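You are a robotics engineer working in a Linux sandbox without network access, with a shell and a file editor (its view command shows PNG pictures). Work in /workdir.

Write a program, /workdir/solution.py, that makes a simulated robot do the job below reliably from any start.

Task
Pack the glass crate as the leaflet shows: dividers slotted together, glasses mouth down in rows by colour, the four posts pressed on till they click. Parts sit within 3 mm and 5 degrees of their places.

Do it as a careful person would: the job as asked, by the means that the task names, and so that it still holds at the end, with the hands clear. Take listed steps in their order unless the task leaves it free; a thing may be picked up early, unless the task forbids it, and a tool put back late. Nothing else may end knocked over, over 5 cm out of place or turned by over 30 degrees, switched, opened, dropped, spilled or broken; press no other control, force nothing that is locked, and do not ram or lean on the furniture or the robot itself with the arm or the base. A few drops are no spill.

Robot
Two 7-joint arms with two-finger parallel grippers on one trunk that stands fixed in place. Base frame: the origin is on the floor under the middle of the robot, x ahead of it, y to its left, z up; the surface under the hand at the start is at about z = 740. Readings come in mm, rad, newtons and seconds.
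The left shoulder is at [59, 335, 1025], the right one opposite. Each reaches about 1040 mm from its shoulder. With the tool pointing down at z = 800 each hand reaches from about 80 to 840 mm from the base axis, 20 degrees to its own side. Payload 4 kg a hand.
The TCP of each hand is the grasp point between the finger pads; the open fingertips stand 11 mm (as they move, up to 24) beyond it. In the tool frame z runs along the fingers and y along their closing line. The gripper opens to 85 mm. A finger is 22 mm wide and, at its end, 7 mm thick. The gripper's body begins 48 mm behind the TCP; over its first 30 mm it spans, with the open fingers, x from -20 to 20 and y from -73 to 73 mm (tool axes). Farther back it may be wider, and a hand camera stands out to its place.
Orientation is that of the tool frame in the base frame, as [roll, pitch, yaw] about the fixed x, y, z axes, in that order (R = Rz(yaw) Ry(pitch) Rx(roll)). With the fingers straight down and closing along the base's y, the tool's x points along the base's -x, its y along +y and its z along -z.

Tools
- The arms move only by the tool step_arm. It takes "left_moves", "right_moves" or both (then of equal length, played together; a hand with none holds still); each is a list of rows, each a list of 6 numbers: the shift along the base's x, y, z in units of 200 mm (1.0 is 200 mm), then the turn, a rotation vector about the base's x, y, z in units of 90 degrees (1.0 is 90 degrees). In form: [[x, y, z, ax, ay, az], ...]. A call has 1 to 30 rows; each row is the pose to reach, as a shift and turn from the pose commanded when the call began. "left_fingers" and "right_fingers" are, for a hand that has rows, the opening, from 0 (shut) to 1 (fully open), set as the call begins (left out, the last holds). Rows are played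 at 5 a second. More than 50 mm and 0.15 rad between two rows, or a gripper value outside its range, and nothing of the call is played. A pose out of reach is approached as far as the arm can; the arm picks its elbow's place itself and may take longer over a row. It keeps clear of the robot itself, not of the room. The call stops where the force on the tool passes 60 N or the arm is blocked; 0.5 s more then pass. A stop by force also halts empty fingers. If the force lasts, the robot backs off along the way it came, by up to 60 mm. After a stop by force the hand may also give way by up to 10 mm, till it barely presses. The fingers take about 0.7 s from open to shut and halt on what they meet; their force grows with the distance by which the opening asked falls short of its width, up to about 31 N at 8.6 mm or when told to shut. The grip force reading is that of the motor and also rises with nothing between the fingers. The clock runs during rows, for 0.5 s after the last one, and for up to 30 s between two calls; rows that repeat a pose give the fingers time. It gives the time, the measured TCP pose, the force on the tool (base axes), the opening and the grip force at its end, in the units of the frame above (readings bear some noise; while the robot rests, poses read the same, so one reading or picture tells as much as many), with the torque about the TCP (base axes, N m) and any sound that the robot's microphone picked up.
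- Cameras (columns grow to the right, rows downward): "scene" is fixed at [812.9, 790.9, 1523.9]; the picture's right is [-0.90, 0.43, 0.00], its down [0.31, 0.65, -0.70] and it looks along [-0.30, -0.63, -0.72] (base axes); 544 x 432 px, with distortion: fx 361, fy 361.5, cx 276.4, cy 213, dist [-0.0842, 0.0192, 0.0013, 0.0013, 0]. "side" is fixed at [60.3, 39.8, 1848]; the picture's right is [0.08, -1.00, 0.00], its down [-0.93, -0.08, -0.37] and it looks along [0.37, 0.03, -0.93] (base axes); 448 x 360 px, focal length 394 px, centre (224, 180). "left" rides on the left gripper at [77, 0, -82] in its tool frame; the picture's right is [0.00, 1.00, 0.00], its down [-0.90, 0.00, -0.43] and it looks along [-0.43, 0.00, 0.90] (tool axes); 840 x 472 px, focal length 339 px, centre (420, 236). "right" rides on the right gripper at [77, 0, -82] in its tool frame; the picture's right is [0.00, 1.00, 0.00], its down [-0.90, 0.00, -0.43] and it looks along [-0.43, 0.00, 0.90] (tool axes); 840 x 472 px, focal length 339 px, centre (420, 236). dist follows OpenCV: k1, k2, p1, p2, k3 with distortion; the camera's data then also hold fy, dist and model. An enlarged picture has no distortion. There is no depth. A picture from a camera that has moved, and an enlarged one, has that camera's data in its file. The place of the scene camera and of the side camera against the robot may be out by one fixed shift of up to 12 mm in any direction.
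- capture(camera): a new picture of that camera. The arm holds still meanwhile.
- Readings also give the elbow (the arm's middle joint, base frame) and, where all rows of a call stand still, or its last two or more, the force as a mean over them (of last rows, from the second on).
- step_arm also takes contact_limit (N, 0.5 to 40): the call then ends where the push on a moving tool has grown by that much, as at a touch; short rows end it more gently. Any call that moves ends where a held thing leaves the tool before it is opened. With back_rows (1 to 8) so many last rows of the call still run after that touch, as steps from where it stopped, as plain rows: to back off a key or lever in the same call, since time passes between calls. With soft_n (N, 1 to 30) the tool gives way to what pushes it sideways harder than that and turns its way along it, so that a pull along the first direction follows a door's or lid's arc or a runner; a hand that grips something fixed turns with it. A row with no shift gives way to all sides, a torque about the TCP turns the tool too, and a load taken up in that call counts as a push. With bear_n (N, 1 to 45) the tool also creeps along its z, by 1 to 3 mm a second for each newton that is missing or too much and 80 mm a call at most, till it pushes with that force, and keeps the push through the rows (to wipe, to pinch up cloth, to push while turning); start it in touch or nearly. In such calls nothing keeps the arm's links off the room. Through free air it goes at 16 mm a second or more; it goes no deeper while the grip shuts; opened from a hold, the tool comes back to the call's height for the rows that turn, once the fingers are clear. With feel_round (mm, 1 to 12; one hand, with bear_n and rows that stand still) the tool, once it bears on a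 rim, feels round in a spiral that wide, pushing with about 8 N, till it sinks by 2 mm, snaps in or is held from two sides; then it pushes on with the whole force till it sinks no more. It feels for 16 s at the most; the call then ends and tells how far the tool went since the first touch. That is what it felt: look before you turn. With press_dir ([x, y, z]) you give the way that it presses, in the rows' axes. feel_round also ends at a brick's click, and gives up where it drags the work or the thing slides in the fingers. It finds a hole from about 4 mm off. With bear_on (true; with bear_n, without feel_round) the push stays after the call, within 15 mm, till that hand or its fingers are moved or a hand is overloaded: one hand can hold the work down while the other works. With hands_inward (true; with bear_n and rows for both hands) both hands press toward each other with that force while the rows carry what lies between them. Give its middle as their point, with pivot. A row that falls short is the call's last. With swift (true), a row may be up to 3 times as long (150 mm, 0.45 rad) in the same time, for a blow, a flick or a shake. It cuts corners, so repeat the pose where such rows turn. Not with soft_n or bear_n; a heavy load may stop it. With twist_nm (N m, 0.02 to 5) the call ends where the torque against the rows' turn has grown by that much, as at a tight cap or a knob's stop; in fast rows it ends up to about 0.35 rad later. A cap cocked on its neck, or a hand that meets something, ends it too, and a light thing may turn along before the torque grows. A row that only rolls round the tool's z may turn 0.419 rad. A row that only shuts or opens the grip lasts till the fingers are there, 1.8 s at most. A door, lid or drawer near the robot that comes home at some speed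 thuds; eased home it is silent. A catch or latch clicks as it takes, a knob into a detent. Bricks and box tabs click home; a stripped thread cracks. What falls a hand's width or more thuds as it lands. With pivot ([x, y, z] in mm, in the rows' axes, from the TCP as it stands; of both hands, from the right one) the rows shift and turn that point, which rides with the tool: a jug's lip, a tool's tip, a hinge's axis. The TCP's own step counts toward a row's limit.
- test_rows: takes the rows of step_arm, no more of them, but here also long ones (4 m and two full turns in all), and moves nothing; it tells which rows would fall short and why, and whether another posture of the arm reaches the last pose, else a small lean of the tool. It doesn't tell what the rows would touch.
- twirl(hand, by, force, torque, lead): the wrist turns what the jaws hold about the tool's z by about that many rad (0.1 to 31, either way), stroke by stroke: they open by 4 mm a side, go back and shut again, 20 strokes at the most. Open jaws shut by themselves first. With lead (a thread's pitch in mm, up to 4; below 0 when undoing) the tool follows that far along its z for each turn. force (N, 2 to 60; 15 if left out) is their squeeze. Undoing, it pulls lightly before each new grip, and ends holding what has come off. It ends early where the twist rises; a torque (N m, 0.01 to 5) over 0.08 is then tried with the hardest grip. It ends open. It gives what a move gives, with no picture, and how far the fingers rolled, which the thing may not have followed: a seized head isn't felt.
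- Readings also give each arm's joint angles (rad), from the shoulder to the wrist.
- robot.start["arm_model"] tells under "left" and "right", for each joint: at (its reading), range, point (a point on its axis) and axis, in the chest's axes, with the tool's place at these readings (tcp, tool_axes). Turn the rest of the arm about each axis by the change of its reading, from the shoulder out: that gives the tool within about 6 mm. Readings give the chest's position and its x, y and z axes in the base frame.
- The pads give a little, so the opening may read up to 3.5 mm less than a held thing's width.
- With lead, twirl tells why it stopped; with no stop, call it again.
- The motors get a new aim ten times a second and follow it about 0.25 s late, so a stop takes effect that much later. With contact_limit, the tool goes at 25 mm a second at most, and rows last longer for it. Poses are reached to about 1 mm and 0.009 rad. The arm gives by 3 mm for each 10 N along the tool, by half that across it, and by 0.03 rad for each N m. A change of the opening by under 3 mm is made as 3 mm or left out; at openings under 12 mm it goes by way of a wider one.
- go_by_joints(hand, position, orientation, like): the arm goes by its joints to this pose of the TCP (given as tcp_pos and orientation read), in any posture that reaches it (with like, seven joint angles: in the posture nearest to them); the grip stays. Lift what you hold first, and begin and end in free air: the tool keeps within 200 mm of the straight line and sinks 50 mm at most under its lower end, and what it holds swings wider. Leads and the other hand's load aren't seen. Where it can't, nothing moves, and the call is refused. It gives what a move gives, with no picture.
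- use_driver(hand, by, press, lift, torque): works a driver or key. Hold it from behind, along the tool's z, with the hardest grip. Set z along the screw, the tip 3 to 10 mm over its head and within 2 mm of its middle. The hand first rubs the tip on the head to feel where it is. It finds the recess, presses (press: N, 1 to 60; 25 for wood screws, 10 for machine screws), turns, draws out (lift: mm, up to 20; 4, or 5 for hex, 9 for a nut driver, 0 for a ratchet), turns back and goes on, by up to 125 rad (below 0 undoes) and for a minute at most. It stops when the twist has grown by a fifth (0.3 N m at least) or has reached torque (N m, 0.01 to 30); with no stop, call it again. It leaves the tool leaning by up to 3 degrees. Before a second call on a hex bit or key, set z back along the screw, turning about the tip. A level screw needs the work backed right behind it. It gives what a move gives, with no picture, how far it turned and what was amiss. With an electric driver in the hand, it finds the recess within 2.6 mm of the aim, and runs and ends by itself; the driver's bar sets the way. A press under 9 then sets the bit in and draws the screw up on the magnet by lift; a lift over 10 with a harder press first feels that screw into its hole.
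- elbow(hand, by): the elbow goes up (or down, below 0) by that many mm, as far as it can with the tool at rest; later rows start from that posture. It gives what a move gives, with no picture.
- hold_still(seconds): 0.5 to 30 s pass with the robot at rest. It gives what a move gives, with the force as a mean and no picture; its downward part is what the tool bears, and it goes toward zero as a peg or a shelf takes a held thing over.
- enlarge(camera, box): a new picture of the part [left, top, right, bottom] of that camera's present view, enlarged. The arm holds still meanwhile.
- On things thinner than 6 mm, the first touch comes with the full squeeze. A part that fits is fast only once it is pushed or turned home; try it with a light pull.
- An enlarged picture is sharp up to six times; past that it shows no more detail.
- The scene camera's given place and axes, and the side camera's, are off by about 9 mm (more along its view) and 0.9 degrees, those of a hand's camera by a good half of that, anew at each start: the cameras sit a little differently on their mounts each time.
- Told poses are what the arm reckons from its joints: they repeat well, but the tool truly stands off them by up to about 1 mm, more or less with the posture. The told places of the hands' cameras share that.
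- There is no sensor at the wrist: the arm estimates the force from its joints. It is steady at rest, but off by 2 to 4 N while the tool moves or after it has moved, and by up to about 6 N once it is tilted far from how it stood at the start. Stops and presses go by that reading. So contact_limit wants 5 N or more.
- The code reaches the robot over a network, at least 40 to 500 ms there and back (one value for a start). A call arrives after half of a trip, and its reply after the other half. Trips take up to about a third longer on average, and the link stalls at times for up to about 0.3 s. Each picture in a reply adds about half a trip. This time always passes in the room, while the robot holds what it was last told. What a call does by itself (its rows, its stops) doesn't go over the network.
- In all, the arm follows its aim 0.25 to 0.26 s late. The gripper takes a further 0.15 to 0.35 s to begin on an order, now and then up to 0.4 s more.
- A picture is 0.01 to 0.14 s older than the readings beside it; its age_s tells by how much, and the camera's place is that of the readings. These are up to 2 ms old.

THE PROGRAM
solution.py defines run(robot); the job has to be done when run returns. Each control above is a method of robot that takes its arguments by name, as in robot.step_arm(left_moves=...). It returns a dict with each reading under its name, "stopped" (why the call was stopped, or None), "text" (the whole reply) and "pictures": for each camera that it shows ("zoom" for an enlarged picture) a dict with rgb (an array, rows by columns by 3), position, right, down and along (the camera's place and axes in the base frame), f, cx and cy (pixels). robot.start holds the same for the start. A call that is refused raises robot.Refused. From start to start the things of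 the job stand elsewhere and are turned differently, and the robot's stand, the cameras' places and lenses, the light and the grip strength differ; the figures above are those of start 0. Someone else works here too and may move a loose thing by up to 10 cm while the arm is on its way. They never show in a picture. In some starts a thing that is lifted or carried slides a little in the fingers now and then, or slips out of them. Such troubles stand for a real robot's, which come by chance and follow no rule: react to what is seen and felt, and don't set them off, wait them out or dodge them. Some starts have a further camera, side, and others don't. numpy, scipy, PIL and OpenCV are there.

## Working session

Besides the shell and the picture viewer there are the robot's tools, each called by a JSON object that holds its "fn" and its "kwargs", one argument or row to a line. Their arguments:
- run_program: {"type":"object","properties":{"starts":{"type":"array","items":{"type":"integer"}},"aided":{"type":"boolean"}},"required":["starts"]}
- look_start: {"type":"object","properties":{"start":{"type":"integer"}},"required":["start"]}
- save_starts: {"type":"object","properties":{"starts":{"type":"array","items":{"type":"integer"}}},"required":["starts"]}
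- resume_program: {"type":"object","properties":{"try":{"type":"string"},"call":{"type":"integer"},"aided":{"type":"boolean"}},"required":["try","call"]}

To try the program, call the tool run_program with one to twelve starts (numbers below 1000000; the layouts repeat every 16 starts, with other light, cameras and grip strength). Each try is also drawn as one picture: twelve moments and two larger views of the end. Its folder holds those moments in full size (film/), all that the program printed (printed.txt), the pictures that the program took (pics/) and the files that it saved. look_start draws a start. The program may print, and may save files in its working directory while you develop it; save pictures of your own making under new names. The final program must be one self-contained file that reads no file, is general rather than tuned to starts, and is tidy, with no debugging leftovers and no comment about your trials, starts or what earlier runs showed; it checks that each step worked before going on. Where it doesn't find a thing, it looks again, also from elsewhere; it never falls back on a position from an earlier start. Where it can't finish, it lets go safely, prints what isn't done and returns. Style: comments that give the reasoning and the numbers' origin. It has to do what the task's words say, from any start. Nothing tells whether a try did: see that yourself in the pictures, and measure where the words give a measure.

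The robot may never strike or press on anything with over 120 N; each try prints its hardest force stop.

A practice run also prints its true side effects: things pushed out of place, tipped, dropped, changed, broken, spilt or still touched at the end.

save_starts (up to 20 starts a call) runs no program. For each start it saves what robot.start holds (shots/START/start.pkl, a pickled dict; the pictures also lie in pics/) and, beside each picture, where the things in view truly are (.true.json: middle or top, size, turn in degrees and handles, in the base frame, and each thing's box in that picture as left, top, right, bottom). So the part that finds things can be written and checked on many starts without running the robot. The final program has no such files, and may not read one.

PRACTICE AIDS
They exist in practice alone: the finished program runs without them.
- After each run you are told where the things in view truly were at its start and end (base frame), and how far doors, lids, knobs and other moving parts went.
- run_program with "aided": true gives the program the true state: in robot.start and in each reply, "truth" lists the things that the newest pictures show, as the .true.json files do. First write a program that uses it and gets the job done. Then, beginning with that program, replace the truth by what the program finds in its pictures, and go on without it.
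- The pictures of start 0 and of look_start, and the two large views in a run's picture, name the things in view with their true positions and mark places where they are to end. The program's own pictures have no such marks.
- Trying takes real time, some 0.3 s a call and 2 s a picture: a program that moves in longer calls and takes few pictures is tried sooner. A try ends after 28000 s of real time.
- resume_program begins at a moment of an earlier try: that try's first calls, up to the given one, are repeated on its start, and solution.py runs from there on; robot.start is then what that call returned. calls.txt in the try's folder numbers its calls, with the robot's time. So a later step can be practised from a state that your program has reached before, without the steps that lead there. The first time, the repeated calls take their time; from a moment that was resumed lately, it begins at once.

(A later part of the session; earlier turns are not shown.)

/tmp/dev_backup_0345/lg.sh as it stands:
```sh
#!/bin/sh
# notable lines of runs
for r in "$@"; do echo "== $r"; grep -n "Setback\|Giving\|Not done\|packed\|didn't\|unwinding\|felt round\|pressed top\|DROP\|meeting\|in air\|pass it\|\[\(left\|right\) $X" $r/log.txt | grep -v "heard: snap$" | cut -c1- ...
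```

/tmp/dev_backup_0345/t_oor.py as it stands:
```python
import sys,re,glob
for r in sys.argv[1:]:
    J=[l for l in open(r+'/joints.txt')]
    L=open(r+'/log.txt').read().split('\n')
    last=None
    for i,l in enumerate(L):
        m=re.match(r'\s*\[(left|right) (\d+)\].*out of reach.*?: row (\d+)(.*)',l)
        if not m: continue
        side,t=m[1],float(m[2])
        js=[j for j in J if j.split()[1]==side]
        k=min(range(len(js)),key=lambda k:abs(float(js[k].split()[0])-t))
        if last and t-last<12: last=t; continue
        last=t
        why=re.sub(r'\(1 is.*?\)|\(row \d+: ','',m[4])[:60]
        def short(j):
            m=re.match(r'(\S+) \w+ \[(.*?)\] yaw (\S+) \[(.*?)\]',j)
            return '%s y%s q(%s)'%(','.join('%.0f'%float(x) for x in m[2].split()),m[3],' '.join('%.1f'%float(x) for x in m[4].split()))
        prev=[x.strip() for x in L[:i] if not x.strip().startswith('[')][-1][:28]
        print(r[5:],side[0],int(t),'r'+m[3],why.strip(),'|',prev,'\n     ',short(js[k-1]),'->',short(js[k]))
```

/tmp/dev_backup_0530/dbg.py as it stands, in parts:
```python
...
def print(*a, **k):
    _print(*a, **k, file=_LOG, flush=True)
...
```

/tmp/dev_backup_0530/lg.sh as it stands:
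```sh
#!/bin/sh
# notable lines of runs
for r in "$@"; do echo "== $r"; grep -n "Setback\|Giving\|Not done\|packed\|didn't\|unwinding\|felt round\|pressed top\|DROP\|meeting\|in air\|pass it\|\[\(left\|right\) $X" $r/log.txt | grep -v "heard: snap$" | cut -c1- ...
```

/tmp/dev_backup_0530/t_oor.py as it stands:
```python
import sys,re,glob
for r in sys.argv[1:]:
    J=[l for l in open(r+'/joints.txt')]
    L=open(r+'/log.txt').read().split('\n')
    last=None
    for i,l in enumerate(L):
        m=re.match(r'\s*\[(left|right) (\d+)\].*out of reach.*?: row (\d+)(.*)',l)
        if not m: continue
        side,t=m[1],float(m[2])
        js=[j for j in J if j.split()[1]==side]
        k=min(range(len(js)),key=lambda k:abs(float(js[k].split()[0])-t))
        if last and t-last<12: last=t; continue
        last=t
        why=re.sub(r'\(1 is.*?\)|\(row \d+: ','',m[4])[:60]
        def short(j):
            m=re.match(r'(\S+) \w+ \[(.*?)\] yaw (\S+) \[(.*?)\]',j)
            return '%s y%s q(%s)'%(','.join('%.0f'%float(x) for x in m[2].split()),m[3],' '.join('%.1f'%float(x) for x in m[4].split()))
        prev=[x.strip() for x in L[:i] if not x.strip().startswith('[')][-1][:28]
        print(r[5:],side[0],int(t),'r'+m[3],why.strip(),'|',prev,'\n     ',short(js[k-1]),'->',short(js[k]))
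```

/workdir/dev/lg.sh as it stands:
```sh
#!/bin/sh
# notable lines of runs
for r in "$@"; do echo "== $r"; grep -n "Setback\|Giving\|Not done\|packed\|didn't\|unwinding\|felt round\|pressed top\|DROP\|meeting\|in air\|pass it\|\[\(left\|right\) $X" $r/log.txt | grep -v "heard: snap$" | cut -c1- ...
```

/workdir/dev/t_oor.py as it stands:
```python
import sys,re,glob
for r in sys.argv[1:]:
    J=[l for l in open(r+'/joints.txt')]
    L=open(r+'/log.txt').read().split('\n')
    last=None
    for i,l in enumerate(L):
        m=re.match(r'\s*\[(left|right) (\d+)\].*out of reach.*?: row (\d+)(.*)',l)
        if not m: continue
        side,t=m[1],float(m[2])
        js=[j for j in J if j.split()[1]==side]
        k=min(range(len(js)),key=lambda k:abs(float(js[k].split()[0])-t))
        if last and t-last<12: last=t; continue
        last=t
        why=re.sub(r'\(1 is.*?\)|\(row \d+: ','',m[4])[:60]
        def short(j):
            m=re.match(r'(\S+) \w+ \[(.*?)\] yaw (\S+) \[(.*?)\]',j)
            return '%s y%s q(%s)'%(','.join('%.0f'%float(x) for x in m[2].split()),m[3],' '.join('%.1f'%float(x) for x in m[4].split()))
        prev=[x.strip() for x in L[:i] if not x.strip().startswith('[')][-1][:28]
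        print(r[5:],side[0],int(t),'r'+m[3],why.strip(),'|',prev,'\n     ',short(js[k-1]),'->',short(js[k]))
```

{"fn": "run_program", "kwargs": {
  "starts": [108,124,126,142,80,82,83,85,86,88,89,90]
}}

```text
start 108: the program ran to its end; ended at 982 s after 512 calls; force stops 0; side effects: none; picture: runs/024_start108/film.png
truly, at the start (base frame, mm): glass crate middle [388.0, -5.0, 768.0], turned -87.0 degrees; white divider middle [414.0, 293.0, 766.0], turned -93.0 degrees; black divider middle [524.0, 287.0, 766.0], turned -93.0 degrees; white divider middle [359.0, 297.0, 766.0], turned -93.0 degrees; black divider middle [469.0, 290.0, 766.0], turned -93.0 degrees; green glass middle [264.0, -233.0, 781.0], turned -86.0 degrees; green glass middle [377.0, -401.0, 781.0], turned -86.0 degrees; green glass middle [455.0, -279.0, 781.0], turned 152.0 degrees; orange glass middle [258.0, -407.0, 781.0], turned 15.0 degrees; orange glass middle [364.0, -226.0, 781.0], turned -86.0 degrees; orange glass middle [643.0, -220.0, 773.0], turned 69.0 degrees; blue glass middle [271.0, -321.0, 781.0], turned -86.0 degrees; blue glass middle [371.0, -313.0, 781.0], turned -86.0 degrees; blue glass middle [459.0, -401.0, 781.0], turned 39.0 degrees; stacking post middle [223.0, 368.0, 751.0], turned 165.0 degrees; stacking post middle [291.0, 331.0, 768.0], turned -93.0 degrees
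truly, at the end (base frame, mm): glass crate middle [388.0, -5.0, 768.0], turned -87.0 degrees; white divider middle [387.0, 27.0, 765.0], turned 3.0 degrees; black divider middle [420.0, -4.0, 765.0], turned -87.0 degrees; white divider middle [390.0, -37.0, 765.0], turned 3.0 degrees; black divider middle [356.0, -6.0, 765.0], turned -87.0 degrees; green glass middle [456.0, -65.0, 780.0], turned 97.0 degrees; green glass middle [452.0, -2.0, 780.0], turned 68.0 degrees; green glass middle [449.0, 63.0, 780.0], turned -175.0 degrees; orange glass middle [392.0, -69.0, 780.0], turned 93.0 degrees; orange glass middle [387.0, -5.0, 780.0], turned 52.0 degrees; orange glass middle [385.0, 59.0, 780.0], turned 176.0 degrees; blue glass middle [328.0, -73.0, 780.0], turned -68.0 degrees; blue glass middle [324.0, -8.0, 780.0], turned 82.0 degrees; blue glass middle [321.0, 55.0, 780.0], turned 102.0 degrees; stacking post middle [500.0, -105.0, 808.0], turned -142.0 degrees; stacking post middle [489.0, 107.0, 808.0], turned 75.0 degrees

start 124: the program ran to its end; ended at 1201 s after 556 calls; force stops 0; side effects: none; picture: runs/024_start124/film.png
truly, at the start (base frame, mm): glass crate middle [388.0, -5.0, 768.0], turned -87.0 degrees; white divider middle [414.0, 293.0, 766.0], turned -93.0 degrees; black divider middle [524.0, 287.0, 766.0], turned -93.0 degrees; white divider middle [359.0, 297.0, 766.0], turned -93.0 degrees; black divider middle [469.0, 290.0, 766.0], turned -93.0 degrees; green glass middle [264.0, -233.0, 781.0], turned -86.0 degrees; green glass middle [377.0, -401.0, 781.0], turned -86.0 degrees; green glass middle [455.0, -279.0, 781.0], turned 152.0 degrees; orange glass middle [258.0, -407.0, 781.0],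 turned 15.0 degrees; orange glass middle [364.0, -226.0, 781.0], turned -86.0 degrees; orange glass middle [643.0, -220.0, 773.0], turned 69.0 degrees; blue glass middle [271.0, -321.0, 781.0], turned -86.0 degrees; blue glass middle [371.0, -313.0, 781.0], turned -86.0 degrees; blue glass middle [459.0, -401.0, 781.0], turned 39.0 degrees; stacking post middle [223.0, 368.0, 751.0], turned 165.0 degrees; stacking post middle [291.0, 331.0, 768.0], turned -93.0 degrees
truly, at the end (base frame, mm): glass crate middle [388.0, -5.0, 768.0], turned -87.0 degrees; white divider middle [387.0, 27.0, 765.0], turned 3.0 degrees; black divider middle [421.0, -4.0, 765.0], turned -87.0 degrees; white divider middle [391.0, -37.0, 765.0], turned 3.0 degrees; black divider middle [357.0, -7.0, 765.0], turned -87.0 degrees; green glass middle [456.0, -66.0, 780.0], turned 94.0 degrees; green glass middle [453.0, -2.0, 780.0], turned 67.0 degrees; green glass middle [449.0, 62.0, 780.0], turned -175.0 degrees; orange glass middle [392.0, -69.0, 780.0], turned 107.0 degrees; orange glass middle [388.0, -6.0, 780.0], turned 52.0 degrees; orange glass middle [385.0, 59.0, 780.0], turned 117.0 degrees; blue glass middle [328.0, -73.0, 780.0], turned 127.0 degrees; blue glass middle [324.0, -9.0, 780.0], turned 82.0 degrees; blue glass middle [320.0, 56.0, 780.0], turned 99.0 degrees; stacking post middle [500.0, -105.0, 808.0], turned -160.0 degrees; stacking post middle [489.0, 106.0, 808.0], turned 74.0 degrees

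start 126: the program ran to its end; ended at 1031 s after 526 calls; force stops 0; side effects: none; picture: runs/024_start126/film.png
truly, at the start (base frame, mm): glass crate middle [489.0, -27.0, 768.0], turned -87.0 degrees; white divider middle [469.0, 277.0, 766.0], turned -83.0 degrees; black divider middle [578.0, 290.0, 766.0], turned -83.0 degrees; white divider middle [414.0, 271.0, 766.0], turned -83.0 degrees; black divider middle [524.0, 283.0, 766.0], turned -83.0 degrees; green glass middle [340.0, -260.0, 781.0], turned -90.0 degrees; green glass middle [491.0, -451.0, 781.0], turned -63.0 degrees; green glass middle [559.0, -340.0, 781.0], turned -90.0 degrees; orange glass middle [340.0, -436.0, 781.0], turned -90.0 degrees; orange glass middle [440.0, -260.0, 781.0], turned -90.0 degrees; orange glass middle [680.0, -188.0, 773.0], turned -125.0 degrees; blue glass middle [362.0, -347.0, 781.0], turned 103.0 degrees; blue glass middle [440.0, -348.0, 781.0], turned -90.0 degrees; blue glass middle [688.0, -316.0, 773.0], turned -97.0 degrees; stacking post middle [316.0, 376.0, 759.0], turned 47.0 degrees; stacking post middle [358.0, 271.0, 759.0], turned 176.0 degrees
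truly, at the end (base frame, mm): glass crate middle [489.0, -27.0, 768.0], turned -87.0 degrees; white divider middle [487.0, 4.0, 765.0], turned 4.0 degrees; black divider middle [521.0, -26.0, 765.0], turned -87.0 degrees; white divider middle [490.0, -60.0, 765.0], turned 3.0 degrees; black divider middle [457.0, -30.0, 765.0], turned -86.0 degrees; green glass middle [557.0, -87.0, 780.0], turned -44.0 degrees; green glass middle [553.0, -24.0, 780.0], turned -15.0 degrees; green glass middle [549.0, 40.0, 780.0], turned -11.0 degrees; orange glass middle [492.0, -92.0, 780.0], turned 94.0 degrees; orange glass middle [485.0, 37.0, 780.0], turned -41.0 degrees; orange glass middle [489.0, -27.0, 780.0], turned -92.0 degrees; blue glass middle [429.0, -96.0, 780.0], turned -73.0 degrees; blue glass middle [424.0, -32.0, 780.0], turned -56.0 degrees; blue glass middle [421.0, 33.0, 780.0], turned -48.0 degrees; stacking post middle [389.0, -140.0, 808.0], turned 82.0 degrees; stacking post middle [376.0, 72.0, 808.0], turned -117.0 degrees

start 142: the program ran to its end; ended at 1009 s after 502 calls; force stops 0; side effects: none; picture: runs/024_start142/film.png
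truly, at the start (base frame, mm): glass crate middle [489.0, -27.0, 768.0], turned -87.0 degrees; white divider middle [469.0, 277.0, 766.0], turned -83.0 degrees; black divider middle [578.0, 290.0, 766.0], turned -83.0 degrees; white divider middle [414.0, 271.0, 766.0], turned -83.0 degrees; black divider middle [524.0, 283.0, 766.0], turned -83.0 degrees; green glass middle [340.0, -260.0, 781.0], turned -90.0 degrees; green glass middle [491.0, -451.0, 781.0], turned -63.0 degrees; green glass middle [559.0, -340.0, 781.0], turned -90.0 degrees; orange glass middle [340.0, -436.0, 781.0], turned -90.0 degrees; orange glass middle [440.0, -260.0, 781.0], turned -90.0 degrees; orange glass middle [680.0, -188.0, 773.0], turned -125.0 degrees; blue glass middle [362.0, -347.0, 781.0], turned 103.0 degrees; blue glass middle [440.0, -348.0, 781.0], turned -90.0 degrees; blue glass middle [688.0, -316.0, 773.0], turned -97.0 degrees; stacking post middle [316.0, 376.0, 759.0], turned 47.0 degrees; stacking post middle [358.0, 271.0, 759.0], turned 176.0 degrees
truly, at the end (base frame, mm): glass crate middle [489.0, -27.0, 768.0], turned -87.0 degrees; white divider middle [488.0, 5.0, 765.0], turned 4.0 degrees; black divider middle [522.0, -26.0, 765.0], turned -86.0 degrees; white divider middle [491.0, -60.0, 765.0], turned 3.0 degrees; black divider middle [457.0, -30.0, 765.0], turned -87.0 degrees; green glass middle [556.0, -88.0, 780.0], turned 108.0 degrees; green glass middle [552.0, -23.0, 780.0], turned -14.0 degrees; green glass middle [548.0, 41.0, 780.0], turned -12.0 degrees; orange glass middle [493.0, -91.0, 780.0], turned 94.0 degrees; orange glass middle [485.0, 36.0, 780.0], turned -42.0 degrees; orange glass middle [489.0, -27.0, 780.0],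 turned -92.0 degrees; blue glass middle [428.0, -95.0, 780.0], turned -74.0 degrees; blue glass middle [424.0, -31.0, 780.0], turned -57.0 degrees; blue glass middle [421.0, 32.0, 780.0], turned -49.0 degrees; stacking post middle [389.0, -139.0, 808.0], turned 65.0 degrees; stacking post middle [377.0, 72.0, 808.0], turned -118.0 degrees

start 80: the program ran to its end; ended at 877 s after 485 calls; force stops 0; side effects: none; picture: runs/024_start80/film.png
truly, at the start (base frame, mm): glass crate middle [470.0, 57.0, 768.0], turned 2.0 degrees; white divider middle [473.0, 340.0, 766.0], turned -94.0 degrees; black divider middle [583.0, 332.0, 766.0], turned -94.0 degrees; white divider middle [418.0, 344.0, 766.0], turned -94.0 degrees; black divider middle [528.0, 336.0, 766.0], turned -94.0 degrees; green glass middle [337.0, -124.0, 781.0], turned -113.0 degrees; green glass middle [440.0, -313.0, 781.0], turned -90.0 degrees; green glass middle [690.0, -284.0, 773.0], turned -149.0 degrees; orange glass middle [340.0, -313.0, 781.0], turned -90.0 degrees; orange glass middle [440.0, -137.0, 781.0], turned -90.0 degrees; orange glass middle [540.0, -137.0, 781.0], turned -90.0 degrees; blue glass middle [340.0, -225.0, 781.0], turned -90.0 degrees; blue glass middle [440.0, -225.0, 781.0], turned -90.0 degrees; blue glass middle [509.0, -321.0, 781.0], turned -94.0 degrees; stacking post middle [392.0, 432.0, 759.0], turned 108.0 degrees; stacking post middle [374.0, 356.0, 759.0], turned -83.0 degrees
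truly, at the end (base frame, mm): glass crate middle [470.0, 57.0, 768.0], turned 2.0 degrees; white divider middle [438.0, 56.0, 765.0], turned 92.0 degrees; black divider middle [470.0, 90.0, 765.0], turned -178.0 degrees; white divider middle [503.0, 59.0, 765.0], turned 92.0 degrees; black divider middle [472.0, 25.0, 765.0], turned -178.0 degrees; green glass middle [532.0, 123.0, 780.0], turned -21.0 degrees; green glass middle [468.0, 120.0, 780.0], turned -28.0 degrees; green glass middle [404.0, 119.0, 780.0], turned -102.0 degrees; orange glass middle [534.0, 59.0, 780.0], turned -164.0 degrees; orange glass middle [405.0, 55.0, 780.0], turned -88.0 degrees; orange glass middle [469.0, 56.0, 780.0], turned -58.0 degrees; blue glass middle [535.0, -5.0, 780.0], turned -58.0 degrees; blue glass middle [472.0, -8.0, 780.0], turned -43.0 degrees; blue glass middle [408.0, -9.0, 780.0], turned -46.0 degrees; stacking post middle [367.0, -52.0, 808.0], turned 33.0 degrees; stacking post middle [361.0, 160.0, 808.0], turned 56.0 degrees

start 82: the program ran to its end; ended at 916 s after 499 calls; force stops 0; side effects: none; picture: runs/024_start82/film.png
truly, at the start (base frame, mm): glass crate middle [538.0, 66.0, 768.0], turned -8.0 degrees; white divider middle [560.0, 364.0, 766.0], turned -87.0 degrees; black divider middle [669.0, 370.0, 766.0], turned -87.0 degrees; white divider middle [505.0, 361.0, 766.0], turned -87.0 degrees; black divider middle [614.0, 367.0, 766.0], turned -87.0 degrees; green glass middle [411.0, -143.0, 781.0], turned -179.0 degrees; green glass middle [610.0, -389.0, 773.0], turned 170.0 degrees; green glass middle [640.0, -225.0, 781.0], turned -90.0 degrees; orange glass middle [439.0, -387.0, 773.0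], turned 131.0 degrees; orange glass middle [540.0, -137.0, 781.0], turned -90.0 degrees; orange glass middle [640.0, -137.0, 781.0], turned -90.0 degrees; blue glass middle [452.0, -251.0, 781.0], turned -91.0 degrees; blue glass middle [565.0, -228.0, 781.0], turned 23.0 degrees; blue glass middle [863.0, -226.0, 773.0], turned -130.0 degrees; stacking post middle [347.0, 515.0, 751.0], turned 134.0 degrees; stacking post middle [409.0, 348.0, 759.0], turned 110.0 degrees
truly, at the end (base frame, mm): glass crate middle [538.0, 66.0, 768.0], turned -8.0 degrees; white divider middle [570.0, 61.0, 765.0], turned 82.0 degrees; black divider middle [534.0, 33.0, 765.0], turned 172.0 degrees; white divider middle [506.0, 70.0, 765.0], turned 82.0 degrees; black divider middle [542.0, 97.0, 765.0], turned -8.0 degrees; green glass middle [482.0, 138.0, 780.0], turned -157.0 degrees; green glass middle [610.0, 121.0, 780.0], turned -108.0 degrees; green glass middle [545.0, 130.0, 780.0], turned -67.0 degrees; orange glass middle [601.0, 57.0, 780.0], turned -117.0 degrees; orange glass middle [537.0, 65.0, 780.0], turned -68.0 degrees; orange glass middle [473.0, 74.0, 780.0], turned -143.0 degrees; blue glass middle [465.0, 9.0, 780.0], turned -69.0 degrees; blue glass middle [529.0, 1.0, 780.0], turned 61.0 degrees; blue glass middle [593.0, -5.0, 780.0], turned -3.0 degrees; stacking post middle [447.0, 185.0, 808.0], turned -82.0 degrees; stacking post middle [628.0, -54.0, 808.0], turned -132.0 degrees

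start 83: the program ran to its end; ended at 1040 s after 548 calls; force stops 0; side effects: none; picture: runs/024_start83/film.png
truly, at the start (base frame, mm): glass crate middle [517.0, 10.0, 768.0], turned -89.0 degrees; white divider middle [550.0, 339.0, 766.0], turned -95.0 degrees; black divider middle [660.0, 330.0, 766.0], turned -95.0 degrees; white divider middle [496.0, 344.0, 766.0], turned -95.0 degrees; black divider middle [605.0, 335.0, 766.0], turned -95.0 degrees; green glass middle [428.0, -208.0, 781.0], turned -88.0 degrees; green glass middle [533.0, -381.0, 781.0], turned -88.0 degrees; green glass middle [748.0, -127.0, 773.0], turned -103.0 degrees; orange glass middle [433.0, -384.0, 781.0], turned -88.0 degrees; orange glass middle [528.0, -205.0, 781.0], turned -88.0 degrees; orange glass middle [628.0, -202.0, 781.0], turned -88.0 degrees; blue glass middle [419.0, -303.0, 781.0], turned 54.0 degrees; blue glass middle [530.0, -293.0, 781.0], turned -88.0 degrees; blue glass middle [660.0, -347.0, 781.0], turned 56.0 degrees; stacking post middle [407.0, 445.0, 759.0], turned -70.0 degrees; stacking post middle [439.0, 356.0, 759.0], turned 6.0 degrees
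truly, at the end (base frame, mm): glass crate middle [517.0, 10.0, 768.0], turned -90.0 degrees; white divider middle [517.0, -23.0, 765.0], turned -179.0 degrees; black divider middle [549.0, 9.0, 765.0], turned 90.0 degrees; white divider middle [516.0, 41.0, 765.0], turned -179.0 degrees; black divider middle [485.0, 8.0, 765.0], turned 91.0 degrees; green glass middle [581.0, 10.0, 780.0], turned -70.0 degrees; green glass middle [581.0, 74.0, 780.0], turned -70.0 degrees; green glass middle [582.0, -54.0, 780.0], turned -58.0 degrees; orange glass middle [517.0, -55.0, 780.0], turned -15.0 degrees; orange glass middle [516.0, 73.0, 780.0], turned -44.0 degrees; orange glass middle [517.0, 10.0, 780.0], turned -58.0 degrees; blue glass middle [454.0, -55.0, 780.0], turned 114.0 degrees; blue glass middle [452.0, 9.0, 780.0], turned -58.0 degrees; blue glass middle [452.0, 73.0, 780.0], turned 98.0 degrees; stacking post middle [622.0, 117.0, 808.0], turned 64.0 degrees; stacking post middle [410.0, 115.0, 808.0], turned -86.0 degrees

start 85: the program ran to its end; ended at 919 s after 501 calls; force stops 0; side effects: none; picture: runs/024_start85/film.png
truly, at the start (base frame, mm): glass crate middle [417.0, 114.0, 768.0], turned -85.0 degrees; white divider middle [455.0, 414.0, 766.0], turned -91.0 degrees; black divider middle [565.0, 412.0, 766.0], turned -91.0 degrees; white divider middle [400.0, 415.0, 766.0], turned -91.0 degrees; black divider middle [510.0, 413.0, 766.0], turned -91.0 degrees; green glass middle [329.0, -84.0, 781.0], turned -139.0 degrees; green glass middle [439.0, -281.0, 781.0], turned -96.0 degrees; green glass middle [547.0, -203.0, 781.0], turned -96.0 degrees; orange glass middle [339.0, -271.0, 781.0],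 turned -96.0 degrees; orange glass middle [456.0, -106.0, 781.0], turned -96.0 degrees; orange glass middle [556.0, -116.0, 781.0], turned -96.0 degrees; blue glass middle [348.0, -183.0, 781.0], turned -96.0 degrees; blue glass middle [418.0, -185.0, 781.0], turned 176.0 degrees; blue glass middle [538.0, -291.0, 781.0], turned -96.0 degrees; stacking post middle [394.0, 575.0, 751.0], turned 73.0 degrees; stacking post middle [331.0, 446.0, 768.0], turned -91.0 degrees
truly, at the end (base frame, mm): glass crate middle [417.0, 114.0, 768.0], turned -85.0 degrees; white divider middle [414.0, 146.0, 765.0], turned -175.0 degrees; black divider middle [449.0, 117.0, 765.0], turned 95.0 degrees; white divider middle [420.0, 82.0, 765.0], turned -175.0 degrees; black divider middle [384.0, 111.0, 765.0], turned 95.0 degrees; green glass middle [486.0, 56.0, 780.0], turned -118.0 degrees; green glass middle [480.0, 120.0, 780.0], turned -61.0 degrees; green glass middle [475.0, 184.0, 780.0], turned -91.0 degrees; orange glass middle [423.0, 50.0, 780.0], turned -151.0 degrees; orange glass middle [411.0, 178.0, 780.0], turned -61.0 degrees; orange glass middle [417.0, 114.0, 780.0], turned -76.0 degrees; blue glass middle [358.0, 44.0, 780.0], turned 30.0 degrees; blue glass middle [352.0, 108.0, 780.0], turned -179.0 degrees; blue glass middle [346.0, 171.0, 780.0], turned -31.0 degrees; stacking post middle [513.0, 229.0, 808.0], turned 157.0 degrees; stacking post middle [302.0, 210.0, 808.0], turned -144.0 degrees

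start 86: the program ran to its end; ended at 905 s after 462 calls; force stops 0; side effects: none; picture: runs/024_start86/film.png
truly, at the start (base frame, mm): glass crate middle [435.0, -60.0, 768.0], turned -93.0 degrees; white divider middle [451.0, 294.0, 766.0], turned -90.0 degrees; black divider middle [561.0, 294.0, 766.0], turned -90.0 degrees; white divider middle [396.0, 295.0, 766.0], turned -90.0 degrees; black divider middle [506.0, 294.0, 766.0], turned -90.0 degrees; green glass middle [323.0, -246.0, 781.0], turned 69.0 degrees; green glass middle [435.0, -438.0, 781.0], turned -96.0 degrees; green glass middle [567.0, -355.0, 781.0], turned -167.0 degrees; orange glass middle [357.0, -432.0, 781.0], turned 160.0 degrees; orange glass middle [455.0, -277.0, 781.0], turned 179.0 degrees; orange glass middle [552.0, -273.0, 781.0], turned -96.0 degrees; blue glass middle [344.0, -341.0, 781.0], turned -96.0 degrees; blue glass middle [467.0, -360.0, 781.0], turned -97.0 degrees; blue glass middle [549.0, -438.0, 781.0], turned -86.0 degrees; stacking post middle [347.0, 410.0, 759.0], turned -99.0 degrees; stacking post middle [327.0, 325.0, 768.0], turned -90.0 degrees
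truly, at the end (base frame, mm): glass crate middle [435.0, -60.0, 768.0], turned -93.0 degrees; white divider middle [437.0, -28.0, 765.0], turned -3.0 degrees; black divider middle [467.0, -63.0, 765.0], turned -94.0 degrees; white divider middle [433.0, -93.0, 765.0], turned -3.0 degrees; black divider middle [403.0, -58.0, 765.0], turned -93.0 degrees; green glass middle [495.0, -129.0, 780.0], turned -118.0 degrees; green glass middle [499.0, -64.0, 780.0], turned -53.0 degrees; green glass middle [501.0, 1.0, 780.0], turned -95.0 degrees; orange glass middle [430.0, -124.0, 780.0], turned 7.0 degrees; orange glass middle [439.0, 3.0, 780.0], turned -140.0 degrees; orange glass middle [434.0, -60.0, 780.0], turned -55.0 degrees; blue glass middle [367.0, -121.0, 780.0], turned 141.0 degrees; blue glass middle [374.0, 7.0, 780.0], turned -61.0 degrees; blue glass middle [371.0, -56.0, 780.0], turned -44.0 degrees; stacking post middle [534.0, -173.0, 808.0], turned -119.0 degrees; stacking post middle [335.0, 52.0, 808.0], turned -180.0 degrees

start 88: the program ran to its end; ended at 967 s after 535 calls; force stops 0; side effects: none; picture: runs/024_start88/film.png
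truly, at the start (base frame, mm): glass crate middle [596.0, -23.0, 768.0], turned -89.0 degrees; white divider middle [605.0, 281.0, 766.0], turned -81.0 degrees; black divider middle [714.0, 299.0, 766.0], turned -81.0 degrees; white divider middle [551.0, 272.0, 766.0], turned -81.0 degrees; black divider middle [660.0, 290.0, 766.0], turned -81.0 degrees; green glass middle [464.0, -242.0, 781.0], turned -85.0 degrees; green glass middle [552.0, -426.0, 781.0], turned -87.0 degrees; green glass middle [843.0, -374.0, 773.0], turned 155.0 degrees; orange glass middle [479.0, -418.0, 781.0], turned -85.0 degrees; orange glass middle [574.0, -225.0, 781.0], turned -31.0 degrees; orange glass middle [678.0, -256.0, 781.0], turned -136.0 degrees; blue glass middle [500.0, -329.0, 781.0], turned 13.0 degrees; blue glass middle [571.0, -321.0, 781.0], turned -85.0 degrees; blue glass middle [679.0, -400.0, 781.0], turned -85.0 degrees; stacking post middle [484.0, 361.0, 759.0], turned -110.0 degrees; stacking post middle [493.0, 320.0, 759.0], turned 158.0 degrees
truly, at the end (base frame, mm): glass crate middle [596.0, -23.0, 768.0], turned -90.0 degrees; white divider middle [596.0, 9.0, 765.0], turned 1.0 degrees; black divider middle [628.0, -22.0, 765.0], turned -90.0 degrees; white divider middle [596.0, -55.0, 765.0], turned 1.0 degrees; black divider middle [564.0, -23.0, 765.0], turned -89.0 degrees; green glass middle [660.0, -23.0, 780.0], turned -10.0 degrees; green glass middle [659.0, 42.0, 780.0], turned -57.0 degrees; green glass middle [661.0, -86.0, 780.0], turned 121.0 degrees; orange glass middle [596.0, -88.0, 780.0], turned -14.0 degrees; orange glass middle [596.0, -23.0, 780.0], turned 0.0 degrees; orange glass middle [595.0, 41.0, 780.0],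 turned -91.0 degrees; blue glass middle [531.0, 41.0, 780.0], turned 59.0 degrees; blue glass middle [532.0, -24.0, 780.0], turned -54.0 degrees; blue glass middle [532.0, -87.0, 780.0], turned -39.0 degrees; stacking post middle [703.0, -128.0, 808.0], turned -19.0 degrees; stacking post middle [701.0, 84.0, 808.0], turned 137.0 degrees

start 89: the program ran to its end; ended at 1055 s after 486 calls; force stops 0; side effects: none; picture: runs/024_start89/film.png
truly, at the start (base frame, mm): glass crate middle [522.0, 25.0, 768.0], turned -92.0 degrees; white divider middle [516.0, 305.0, 766.0], turned -93.0 degrees; black divider middle [626.0, 298.0, 766.0], turned -93.0 degrees; white divider middle [461.0, 308.0, 766.0], turned -93.0 degrees; black divider middle [571.0, 302.0, 766.0], turned -93.0 degrees; green glass middle [403.0, -173.0, 781.0], turned -34.0 degrees; green glass middle [490.0, -363.0, 781.0], turned -90.0 degrees; green glass middle [569.0, -268.0, 781.0], turned 89.0 degrees; orange glass middle [365.0, -360.0, 781.0], turned 91.0 degrees; orange glass middle [490.0, -187.0, 781.0], turned -90.0 degrees; orange glass middle [721.0, -176.0, 773.0], turned -70.0 degrees; blue glass middle [390.0, -275.0, 781.0], turned -90.0 degrees; blue glass middle [490.0, -275.0, 781.0], turned -90.0 degrees; blue glass middle [717.0, -268.0, 773.0], turned 111.0 degrees; stacking post middle [399.0, 533.0, 751.0], turned 114.0 degrees; stacking post middle [396.0, 322.0, 759.0], turned -14.0 degrees
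truly, at the end (base frame, mm): glass crate middle [522.0, 25.0, 768.0], turned -92.0 degrees; white divider middle [521.0, -8.0, 765.0], turned -2.0 degrees; black divider middle [555.0, 24.0, 765.0], turned -92.0 degrees; white divider middle [523.0, 57.0, 765.0], turned -2.0 degrees; black divider middle [490.0, 26.0, 765.0], turned -92.0 degrees; green glass middle [585.0, -42.0, 780.0], turned -5.0 degrees; green glass middle [586.0, 23.0, 780.0], turned -62.0 degrees; green glass middle [588.0, 87.0, 780.0], turned 147.0 degrees; orange glass middle [520.0, -39.0, 780.0], turned -106.0 degrees; orange glass middle [525.0, 89.0, 780.0], turned -47.0 degrees; orange glass middle [522.0, 24.0, 780.0], turned -57.0 degrees; blue glass middle [458.0, 27.0, 780.0], turned -2.0 degrees; blue glass middle [460.0, 92.0, 780.0], turned -62.0 degrees; blue glass middle [456.0, -37.0, 780.0], turned -132.0 degrees; stacking post middle [413.0, -78.0, 808.0], turned 98.0 degrees; stacking post middle [631.0, 127.0, 808.0], turned 109.0 degrees

start 90: the program ran to its end; ended at 1014 s after 565 calls; force stops 0; side effects: none; picture: runs/024_start90/film.png
truly, at the start (base frame, mm): glass crate middle [419.0, 109.0, 768.0], turned -84.0 degrees; white divider middle [476.0, 473.0, 766.0], turned -93.0 degrees; black divider middle [585.0, 468.0, 766.0], turned -93.0 degrees; white divider middle [421.0, 475.0, 766.0], turned -93.0 degrees; black divider middle [530.0, 470.0, 766.0], turned -93.0 degrees; green glass middle [328.0, -123.0, 781.0], turned -91.0 degrees; green glass middle [452.0, -291.0, 781.0], turned -31.0 degrees; green glass middle [669.0, -210.0, 773.0], turned 171.0 degrees; orange glass middle [350.0, -293.0, 781.0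], turned 171.0 degrees; orange glass middle [413.0, -133.0, 781.0], turned -44.0 degrees; orange glass middle [625.0, -120.0, 773.0], turned -96.0 degrees; blue glass middle [327.0, -211.0, 781.0], turned -91.0 degrees; blue glass middle [427.0, -212.0, 781.0], turned -91.0 degrees; blue glass middle [533.0, -262.0, 781.0], turned -92.0 degrees; stacking post middle [319.0, 558.0, 759.0], turned -93.0 degrees; stacking post middle [272.0, 509.0, 751.0], turned 175.0 degrees
truly, at the end (base frame, mm): glass crate middle [419.0, 109.0, 768.0], turned -84.0 degrees; white divider middle [423.0, 77.0, 765.0], turned -175.0 degrees; black divider middle [451.0, 113.0, 765.0], turned 96.0 degrees; white divider middle [416.0, 142.0, 765.0], turned -175.0 degrees; black divider middle [387.0, 106.0, 765.0], turned 96.0 degrees; green glass middle [489.0, 52.0, 780.0], turned -25.0 degrees; green glass middle [483.0, 116.0, 780.0], turned 4.0 degrees; green glass middle [477.0, 180.0, 780.0], turned -152.0 degrees; orange glass middle [425.0, 47.0, 780.0], turned 116.0 degrees; orange glass middle [412.0, 173.0, 780.0], turned -10.0 degrees; orange glass middle [419.0, 109.0, 780.0], turned -61.0 degrees; blue glass middle [361.0, 40.0, 780.0], turned 110.0 degrees; blue glass middle [355.0, 103.0, 780.0], turned -70.0 degrees; blue glass middle [349.0, 168.0, 780.0], turned -56.0 degrees; stacking post middle [324.0, -6.0, 808.0], turned 25.0 degrees; stacking post middle [535.0, 14.0, 808.0], turned -51.0 degrees
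```

```bash
cd /workdir; X=zzz W=150 sh dev/lg.sh runs/024_* | grep -v "felt round\|in air\|meeting\|pressed top"; grep -l leant runs/024*/log.txt; python3 dev/t_oor.py runs/024_* | tail -30
```

```text
== runs/024_start108
243:The crate is packed.
snaps 4
== runs/024_start124
36:Setback: the black divider slipped out of the fingers.
169:unwinding right [1.621, 0.391, 0.723, 2.08, 0.141, 0.71, -1.525]
215:Setback: the red post slipped out of the fingers.
258:The crate is packed.
snaps 4
== runs/024_start126
255:The crate is packed.
snaps 4
== runs/024_start142
235:The crate is packed.
snaps 4
== runs/024_start80
238:The crate is packed.
snaps 4
== runs/024_start82
234:The crate is packed.
snaps 4
== runs/024_start83
74:Setback: the green glass isn't where it was.
200:unwinding left [-0.932, 0.565, -0.791, 2.178, -1.189, 0.12, -1.14]
229:unwinding left [-0.169, 0.415, 0.244, 2.203, -1.522, 0.613, -0.902]
249:The crate is packed.
snaps 4
== runs/024_start85
250:The crate is packed.
snaps 4
== runs/024_start86
226:The crate is packed.
snaps 4
== runs/024_start88
202:unwinding left [0.805, 0.916, -0.63, 1.655, 1.571, 1.182, -2.267]
208:unwinding left [0.597, 0.447, 0.024, 2.238, 1.522, 0.656, 0.693]
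237:Setback: the crate wasn't seen where it had been.
262:The crate is packed.
snaps 4
== runs/024_start89
191:unwinding left [-0.55, 0.939, -0.866, 1.801, -0.307, 0.229, 1.447]
197:unwinding left [0.51, 0.476, 0.049, 2.182, 1.546, 0.625, 0.738]
231:The crate is packed.
snaps 4
== runs/024_start90
208:Setback: the red post isn't where it was.
254:The crate is packed.
snaps 4
024_start108 r 362 r1  | elbow [ 177. -475. 1402.] [  
      269,-238,900 y-45 q(-0.8 0.5 -1.2 2.2 0.2 0.9 1.9) -> 270,-238,900 y-45 q(-0.5 0.3 -0.6 2.2 -0.2 0.9 2.3)
024_start108 r 606 r1  | elbow [ 196. -550. 1357.] [  
      300,-249,900 y-81 q(-1.0 0.7 -1.5 2.2 0.5 0.9 0.9) -> 300,-249,900 y-81 q(-0.6 0.3 -0.8 2.2 -0.1 0.8 1.6)
024_start124 r 463 r1  | elbow [ 193. -468. 1400.] [  
      283,-221,900 y-52 q(-0.8 0.5 -1.2 2.2 0.2 0.9 1.7) -> 283,-221,900 y-52 q(-0.4 0.3 -0.6 2.2 -0.1 0.9 2.1)
024_start124 r 742 r1  | elbow [ 180. -522. 1380.] [  
      300,-250,899 y-81 q(-1.0 0.6 -1.4 2.2 0.4 0.9 1.1) -> 300,-249,899 y-81 q(-0.5 0.2 -0.7 2.2 -0.1 0.8 1.7)
024_start80 r 458 r1  | elbow [ 190. -412. 1417.] [  
      366,-245,900 y-74 q(-0.5 0.4 -0.8 2.1 0.2 0.8 1.4) -> 366,-244,900 y-74 q(-0.3 0.3 -0.6 2.1 0.1 0.8 1.6)
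024_start85 r 280 r1  | elbow [ 273. -352. 1387.] [  
      544,-206,900 y-135 q(-0.1 0.5 -0.4 1.7 0.1 0.8 0.4) -> 544,-206,900 y-135 q(-0.1 0.5 -0.4 1.7 0.1 0.8 0.5)
024_start85 r 469 r1  | elbow [ 205. -351. 1419.] [  
      362,-163,900 y-80 q(-0.1 0.4 -0.6 2.0 0.1 0.8 1.2) -> 362,-162,899 y-80 q(0.0 0.3 -0.5 2.0 0.0 0.8 1.3)
024_start90 r 477 r1  | elbow [ 210. -365. 1416.] [  
      372,-180,900 y-81 q(-0.2 0.4 -0.7 2.0 0.1 0.8 1.2) -> 372,-179,899 y-80 q(-0.0 0.3 -0.5 2.0 0.0 0.8 1.3)
```

```bash
cd /workdir && sed -n 228,246p runs/024_start88/log.txt | cut -c1-170; echo; sed -n 203,218p runs/024_start90/log.txt | cut -c1-170; ls runs/024_start88 | grep -v pkl; ls runs/024_start88/film; python3 -c "
from PIL import Image
print(Image.open('/workdir/runs/024_start88/film.png').size)"
```

```text
inspect blue glass [ 0.55 -0.16  0.24] [([-0.1, -1.6], np.float64(0.59)), ([-0.2, 0.3], np.float64(0.66))]
inspect blue glass [-0.73 -0.35  0.16] [([-0.9, 1.8], np.float64(0.72)), ([0.2, -0.5], np.float64(0.68))]
chose green glass [658. -81. 780.] right pack it yaw -150 lean 10 w 46+18 cost -6.59 [ 0.  0. 42.] t 845.9
   refind [ 1.29 -0.26  1.23] 0.71
   gripped 45.6 [ 0.12  0.29 -0.55] [0.2 0.3 1.4]
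   place yaw 135 cost 0.67
   held [-0.62 -0.04  1.12] tilt -0.3 0.75 w 45.6
   crate [ 0.31 -0.77  0.06  0.25] 0.61
find_crate [597.07 -22.13   0.24 739.73] 0.68
Setback: the crate wasn't seen where it had been.
   laid [ 678.95 -255.72  780.72] [-0.44  0.32  6.84] [1.6 0.  1.9]
   found green glass [ 678. -255.  781.] lean 0 z [ 0. -0.  1.] 0.6
outlook glass [ 570. -230.] 1 missing []
chose green glass [ 678. -255.  781.] right pack it yaw 180 lean 10 w 46+18 cost 0.85 [ 0.  0. 42.] t 917.3
   refind [-0.36 -0.1  -0.11] 0.77
   gripped 46.1 [ 0.25  0.28 -0.52] [ 0.4 -0.6  0.1]
   place yaw 135 cost 0.66
   held [0.5  0.01 0.01] tilt -0.2 0.74 w 46.1
   crate [-0.23 -1.13  0.29  0.17] 0.63

      [left 773] heard: snap
   pressed -0.6021335184275358 [ 0.7 -1.   0.1]
   lowered [ 0.12 -0.24 -0.6 ] [ 0.7 -1.   0.1]
chose red post [271. 512. 751.] left lay it elsewhere yaw 175 lean 20 w 41+10 cost 5.20 [ 4.  0. 20.] t 776.2
   refind [-11.82  -5.81   0.02] 0.1
Setback: the red post isn't where it was.
   found red post [277. 588. 751.] lean 90 z [-0.07 -1.    0.  ] 0.78
   found red post [320. 562. 759.] lean 90 z [-0.12 -0.99 -0.  ] 0.78
outlook post [450. 350.] 2 missing []
chose red post [320. 562. 759.] left lay it elsewhere yaw 173 lean 20 w 41+10 cost 5.21 [ 4.  6. 20.] t 817.0
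   refind [0.46 0.7  0.15] 0.92
   gripped 40.7 [-0.02 -0.85  0.19] [-3.1  0.1  0.4]
   laid [398.4  476.92 759.03] [ 0.72  0.38 -0.28] [-2.6 -1.1  3.8]
   refind [ 0.39  1.48 -0.49] 1.0
   gripped 21.6 [ 0.2  -0.08 -0.14] [-2.7 -2.7  1.7]
   laid [ 326.5  -211.28  764.54] [-0.32 -0.32 -1.57] [-1.3 -0.7  0. ]
calls.txt
film
film.png
joints.txt
log.txt
pics
printed.txt
solution.py
00_0s.png
01_43s.png
02_86s.png
03_110s.png
04_163s.png
05_228s.png
06_321s.png
07_442s.png
08_613s.png
09_723s.png
10_850s.png
11_967s.png
(1280, 1000)
```

```bash
cd /workdir && cat dev/p3_crate.py; grep -h "^   crate" runs/02[1-4]_*/log.txt | awk '{print $NF}' | sort -n | awk '{a[NR]=$1} END{print NR; for(i=1;i<=25;i++) printf "%s ", a[i]; print "| med", a[int(NR/2)]}'; grep -n "inspect green" runs/024_start88/log.txt | cut -c1-140;  grep -h "^find_crate" runs/02[1-4]_*/log.txt | awk '{print $NF}' | sort -n | tr '\n' ' '; echo; grep -h "^   peg" runs/02[1-4]_*/log.txt | awk '{print $NF}' | sort -n | head -20 | tr '\n' ' '
```

```text
# ---------------------------------------------------------------------------
# The crate, and setting the hand cameras right by it and by the fingers
#
# A crate's pose is (x, y, yaw, z of its foot). In its own frame the label is on
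# the wall at -y. Its measures were taken from close pictures.
# ---------------------------------------------------------------------------
WALL_INNER, WALL_OUTER, WALL_TOP = 95.1, 103.6, 46.3
BOSS_AT, BOSS_RADIUS, BOSS_TOP, PEG_TOP = 105.8, 12.0, 46.4, 57.0
FLOOR, GUIDE_AT, CELL_PITCH = 6.7, 32.0, 64.0


def crate_shape():
    """The rim, the guide ribs beside each divider, and the corner bosses with their pegs."""
    corner = np.array([BOSS_AT, BOSS_AT, 0.0])
    side = [line((-88, y, WALL_TOP), (88, y, WALL_TOP), 30) for y in (WALL_INNER, WALL_OUTER)]
    side += [arc(corner + BOSS_TOP * UP, BOSS_RADIUS, np.linspace(-60, 150, 18)),
             arc(corner + PEG_TOP * UP, 3.3, np.arange(0, 360, 60))]
    for x in (-GUIDE_AT - 5.4, -GUIDE_AT + 5.4, GUIDE_AT - 5.4, GUIDE_AT + 5.4):
        side.append(line((x, WALL_INNER - 3.5, WALL_TOP), (x, WALL_INNER - 1.0, WALL_TOP), 3))
    return np.concatenate([placed(np.concatenate(side), turn_z(a), 0.0) for a in (0, 90, 180, 270)])


CRATE_EDGES = crate_shape()


def in_crate(crate, point):
    """A point of the crate's frame, in the base frame."""
    return np.asarray(point, float) @ turn_z(crate[2]).T + [crate[0], crate[1], crate[3]]


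def crate_edges(crate, view=None):
    return placed(CRATE_EDGES, turn_z(crate[2]), [crate[0], crate[1], crate[3]])


def plan_points(centre, yaw, half, step, z):
    """A square of level points about `centre`, indexed along the turned x, then y."""
    a, b = np.meshgrid(*(np.arange(-half, half + s / 2, s) for s in np.broadcast_to(step, 2)), indexing="ij")
    return np.stack([a, b, 0 * a], axis=-1) @ turn_z(yaw).T + [centre[0], centre[1], z]


def search_crate(view, centre, span, foot):
    """The likeliest crate within `span` of `centre`, at any yaw, by its square rim: a band
    that is brighter than the inside next to it and has some edge outside."""
    step = 1.5
    inner, outer = int(round(WALL_INNER / step)), int(round(WALL_OUTER / step))
    best = (-1.0, None)
    for yaw in np.arange(-45.0, 45.0, 1.5):
        points = plan_points(centre, yaw, span + 110, step, foot + WALL_TOP)
        uv = view.project(points)
        plan, seen = pick(view.channel("lab"), uv), view.sees(uv)
        total = 0.0
        for axis in (0, 1):
            rise = np.gradient(plan, axis=axis)
            length = (113, 1) if axis == 0 else (1, 113)      # 170 mm of a wall

            def along_wall(strength):
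                return cv2.blur(np.where(seen, strength / (strength + 1.5), 0.15), length)

            any_edge = along_wall(np.linalg.norm(rise, axis=-1))
            for way in (1, -1):
                brighter = along_wall(np.maximum(way * rise[..., 0], 0.0))
                total = total + np.sqrt(np.maximum(np.roll(brighter, -way * inner, axis)
                                                   * np.roll(any_edge, -way * outer, axis), 0))
        total, points = total[outer:-outer, outer:-outer], points[outer:-outer, outer:-outer]
        at = np.unravel_index(total.argmax(), total.shape)
        if total[at] > best[0]:
            best = (total[at], np.array([points[at][0], points[at][1], yaw, foot]))
    return best[1]


def fit_crate(view, guess, span=6.0):
    """The crate's pose from one picture, within `span` of a guess. A groove halves the rim, so
    a fit 4 mm off can look fair: the guess stands unless the search finds clearly better."""
    shifts = grid((span, 1.0), (span, 1.0), (0, 1))
    best = (-1.0, guess)
    for turn in (0.0, -0.8, 0.8, -1.6, 1.6):
        turned = guess + [0, 0, turn, 0]
        scores = view.score_shifts(crate_edges(turned), "lab", shifts)
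        if scores.max() > best[0]:
            best = (scores.max(), turned + np.insert(shifts[scores.argmax()], 2, 0.0))
    near, far = (fit_edges([view], crate_edges, start, (2, 2, 1, 0.7), reaches=(3, 2.5, 2)) for start in (guess, best[1]))
    return far if far[1] > near[1] + 0.04 else near


def fit_peg(view, crate, corner):
    """Where the peg at this corner (crate frame) is, from its own edges and its boss's."""
    peg = np.concatenate([arc(BOSS_TOP * UP, BOSS_RADIUS, np.arange(0, 360, 8)),
                          arc(PEG_TOP * UP, 3.3, np.arange(0, 360, 20))])
    rim = CRATE_EDGES[np.linalg.norm(CRATE_EDGES[:, 0, :2] - corner[:2], axis=1) < 60]
    edges = placed(np.concatenate([placed(peg, np.eye(3), corner * [1, 1, 0]), rim]),
                   turn_z(crate[2]), in_crate(crate, (0, 0, 0)))
    shifts = grid((6, 0.5), (6, 0.5), (0, 1))
    start = shifts[view.score_shifts(edges, "lab", shifts).argmax(), :2]
    shift, share = fit_edges([view], lambda x, _: placed(edges, np.eye(3), np.r_[x, 0]), start, (1, 1), reaches=(3, 2))
    return in_crate(crate, corner) + np.r_[shift, 0], share


def label_redness(view, crate):
    """How much redder the middle of the wall at -y is than its sides, or None if that wall
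    isn't in view. The label is 90 by 24 mm, and half of it is white letters."""
    if unit(view.eye - in_crate(crate, (0, -100, 22))) @ heading(crate[2] - 90) < np.sin(np.radians(20)):
        return None
    redness = []
    for xs in (np.arange(-43, 44, 2), np.r_[-80:-54:2, 56:81:2]):
        uv = view.project(in_crate(crate, box_corners(xs, [-99.5], np.arange(12, 31, 2))))
        if view.sees(uv).mean() < 0.6:
            return None
        redness.append(pick(view.channel("hue"), uv)[view.sees(uv), 0, 0])
    return np.percentile(redness[0], 75) - np.median(redness[1])


def finger_shape():
    """The edges of the fully open pads, tool frame. Each has a light strip on the side that
    faces the camera, between black rubber and the black finger: it shows on any background."""
    x, face, inner, outer, back, tip = 10.55, 42.4, 44.3, 49.5, -25.8, 10.8
    finger = np.concatenate([
        line((x, inner, back + 2), (x, inner, tip - 6), 14, (0, 1, 0)),
        line((x, outer, back + 2), (x, outer, tip - 14), 12, (0, -1, 0)),
        line((x, inner + 1, back), (x, outer - 1, back), 6, (0, 0, 1)),
        line((-x, face, back + 6), (-x, face, tip - 6), 10),
        line((-6, face, tip), (6, face, tip), 6),
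        line((x - 1.4, inner + 0.5, tip - 0.6), (x - 1.4, outer - 1, tip - 0.6), 6)])
    return np.concatenate([finger, finger * [1, -1, 1]])


FINGER_EDGES = finger_shape()


def finger_edges(view):
    return placed(FINGER_EDGES, view.axes, view.tcp)


MOUNT_SPREAD = (8, 8, 12, 0.6, 0.6, 0.6)


def mount_by_fingers(views):
    """The camera's mount from where the open fingers show in its pictures. The mount is
    good to about 5 mm across the view and 12 mm along it, so the search spans 3 times that."""
    for view in views:
        view.remount(np.zeros(6))
        view.unveil()
    shift = np.zeros(3)
    for shifts, blur in ((grid((16, 1.0), (16, 1.0), (36, 3.0)), 2.0),
                         (grid((1.5, 0.3), (1.5, 0.3), (4, 1.0)), 1.0)):
        shifts = shift + shifts @ CAMERA_AXES
        scores = sum(view.score_shifts(finger_edges(view), "lab", -shifts @ view.axes.T, blur)
                     for view in views)
        shift = shifts[scores.argmax()]

    def model(mount, view):
        view.remount(mount)
        return finger_edges(view)

    return fit_edges(views, model, np.r_[shift, 0, 0, 0], MOUNT_SPREAD)


def mount_by_crate(views, mount, crate):
    """The mount and the crate together. Pictures from different sides part the camera's errors
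    from the crate's place, and the fingers give the camera's height."""
    def model(numbers, view):
        view.remount(numbers[:6])
        return crate_edges(numbers[6:])

    numbers, share = fit_edges(views, model, np.r_[mount, crate], (0.7, 0.7, 0.4, 0.3, 0.3, 0.3, 5, 5, 2, 0.7),
                               reaches=(6, 4, 3, 2, 2))
    return numbers[:6], numbers[6:], share


1331
0.61 0.62 0.63 0.63 0.65 0.65 0.66 0.66 0.67 0.68 0.68 0.68 0.68 0.68 0.69 0.69 0.69 0.69 0.69 0.7 0.7 0.7 0.7 0.7 0.7 | med 0.88
154:inspect green glass [-0.44 -0.04  0.68] [([0.2, -0.2], np.float64(0.63)), ([-0.2, 0.9], np.float64(0.75))]
155:inspect green glass [0.12 0.2  0.56] [([-0.6, -0.6], np.float64(0.76)), ([1.0, 0.4], np.float64(0.75))]
156:inspect green glass [-1.13  0.31  0.48] [([-0.3, 1.1], np.float64(0.81)), ([1.3, 1.2], np.float64(0.65))]
221:inspect green glass [-0.29 -0.15  0.69] [([0.0, -0.2], np.float64(0.66)), ([-0.3, 0.7], np.float64(0.72))]
222:inspect green glass [-0.04 -0.41  0.63] [([-1.0, -0.3], np.float64(0.81)), ([0.3, 0.4], np.float64(0.73))]
223:inspect green glass [-4.15 -2.82  0.47] [([-3.6, 4.2], np.float64(0.78)), ([-1.8, 4.0], np.float64(0.64))]
253:inspect green glass [-0.64 -0.2   0.56] [([-0.1, 0.1], np.float64(0.64)), ([-0.3, 1.1], np.float64(0.72))]
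254:inspect green glass [0.31 0.09 0.5 ] [([-0.8, -1.0], np.float64(0.75)), ([1.1, 0.4], np.float64(0.7))]
261:inspect green glass [-0.76  0.16  0.32] [([-0.8, 0.5], np.float64(0.81)), ([1.4, 1.1], np.float64(0.7))]
0.68 0.81 0.86 0.87 0.88 0.88 0.88 0.88 0.88 0.88 0.88 0.89 0.89 0.89 0.89 0.89 0.89 0.9 0.9 0.9 0.9 0.91 0.91 0.91 0.91 0.92 0.92 0.92 0.92 0.92 0.92 0.92 0.93 0.93 0.93 0.93 0.94 0.94 0.94 0.94 0.94 0.94 0.95 0.95 0.96 
0.76 0.78 0.79 0.8 0.8 0.8 0.8 0.81 0.81 0.82 0.82 0.82 0.83 0.83 0.83 0.84 0.84 0.84 0.84 0.84 
```

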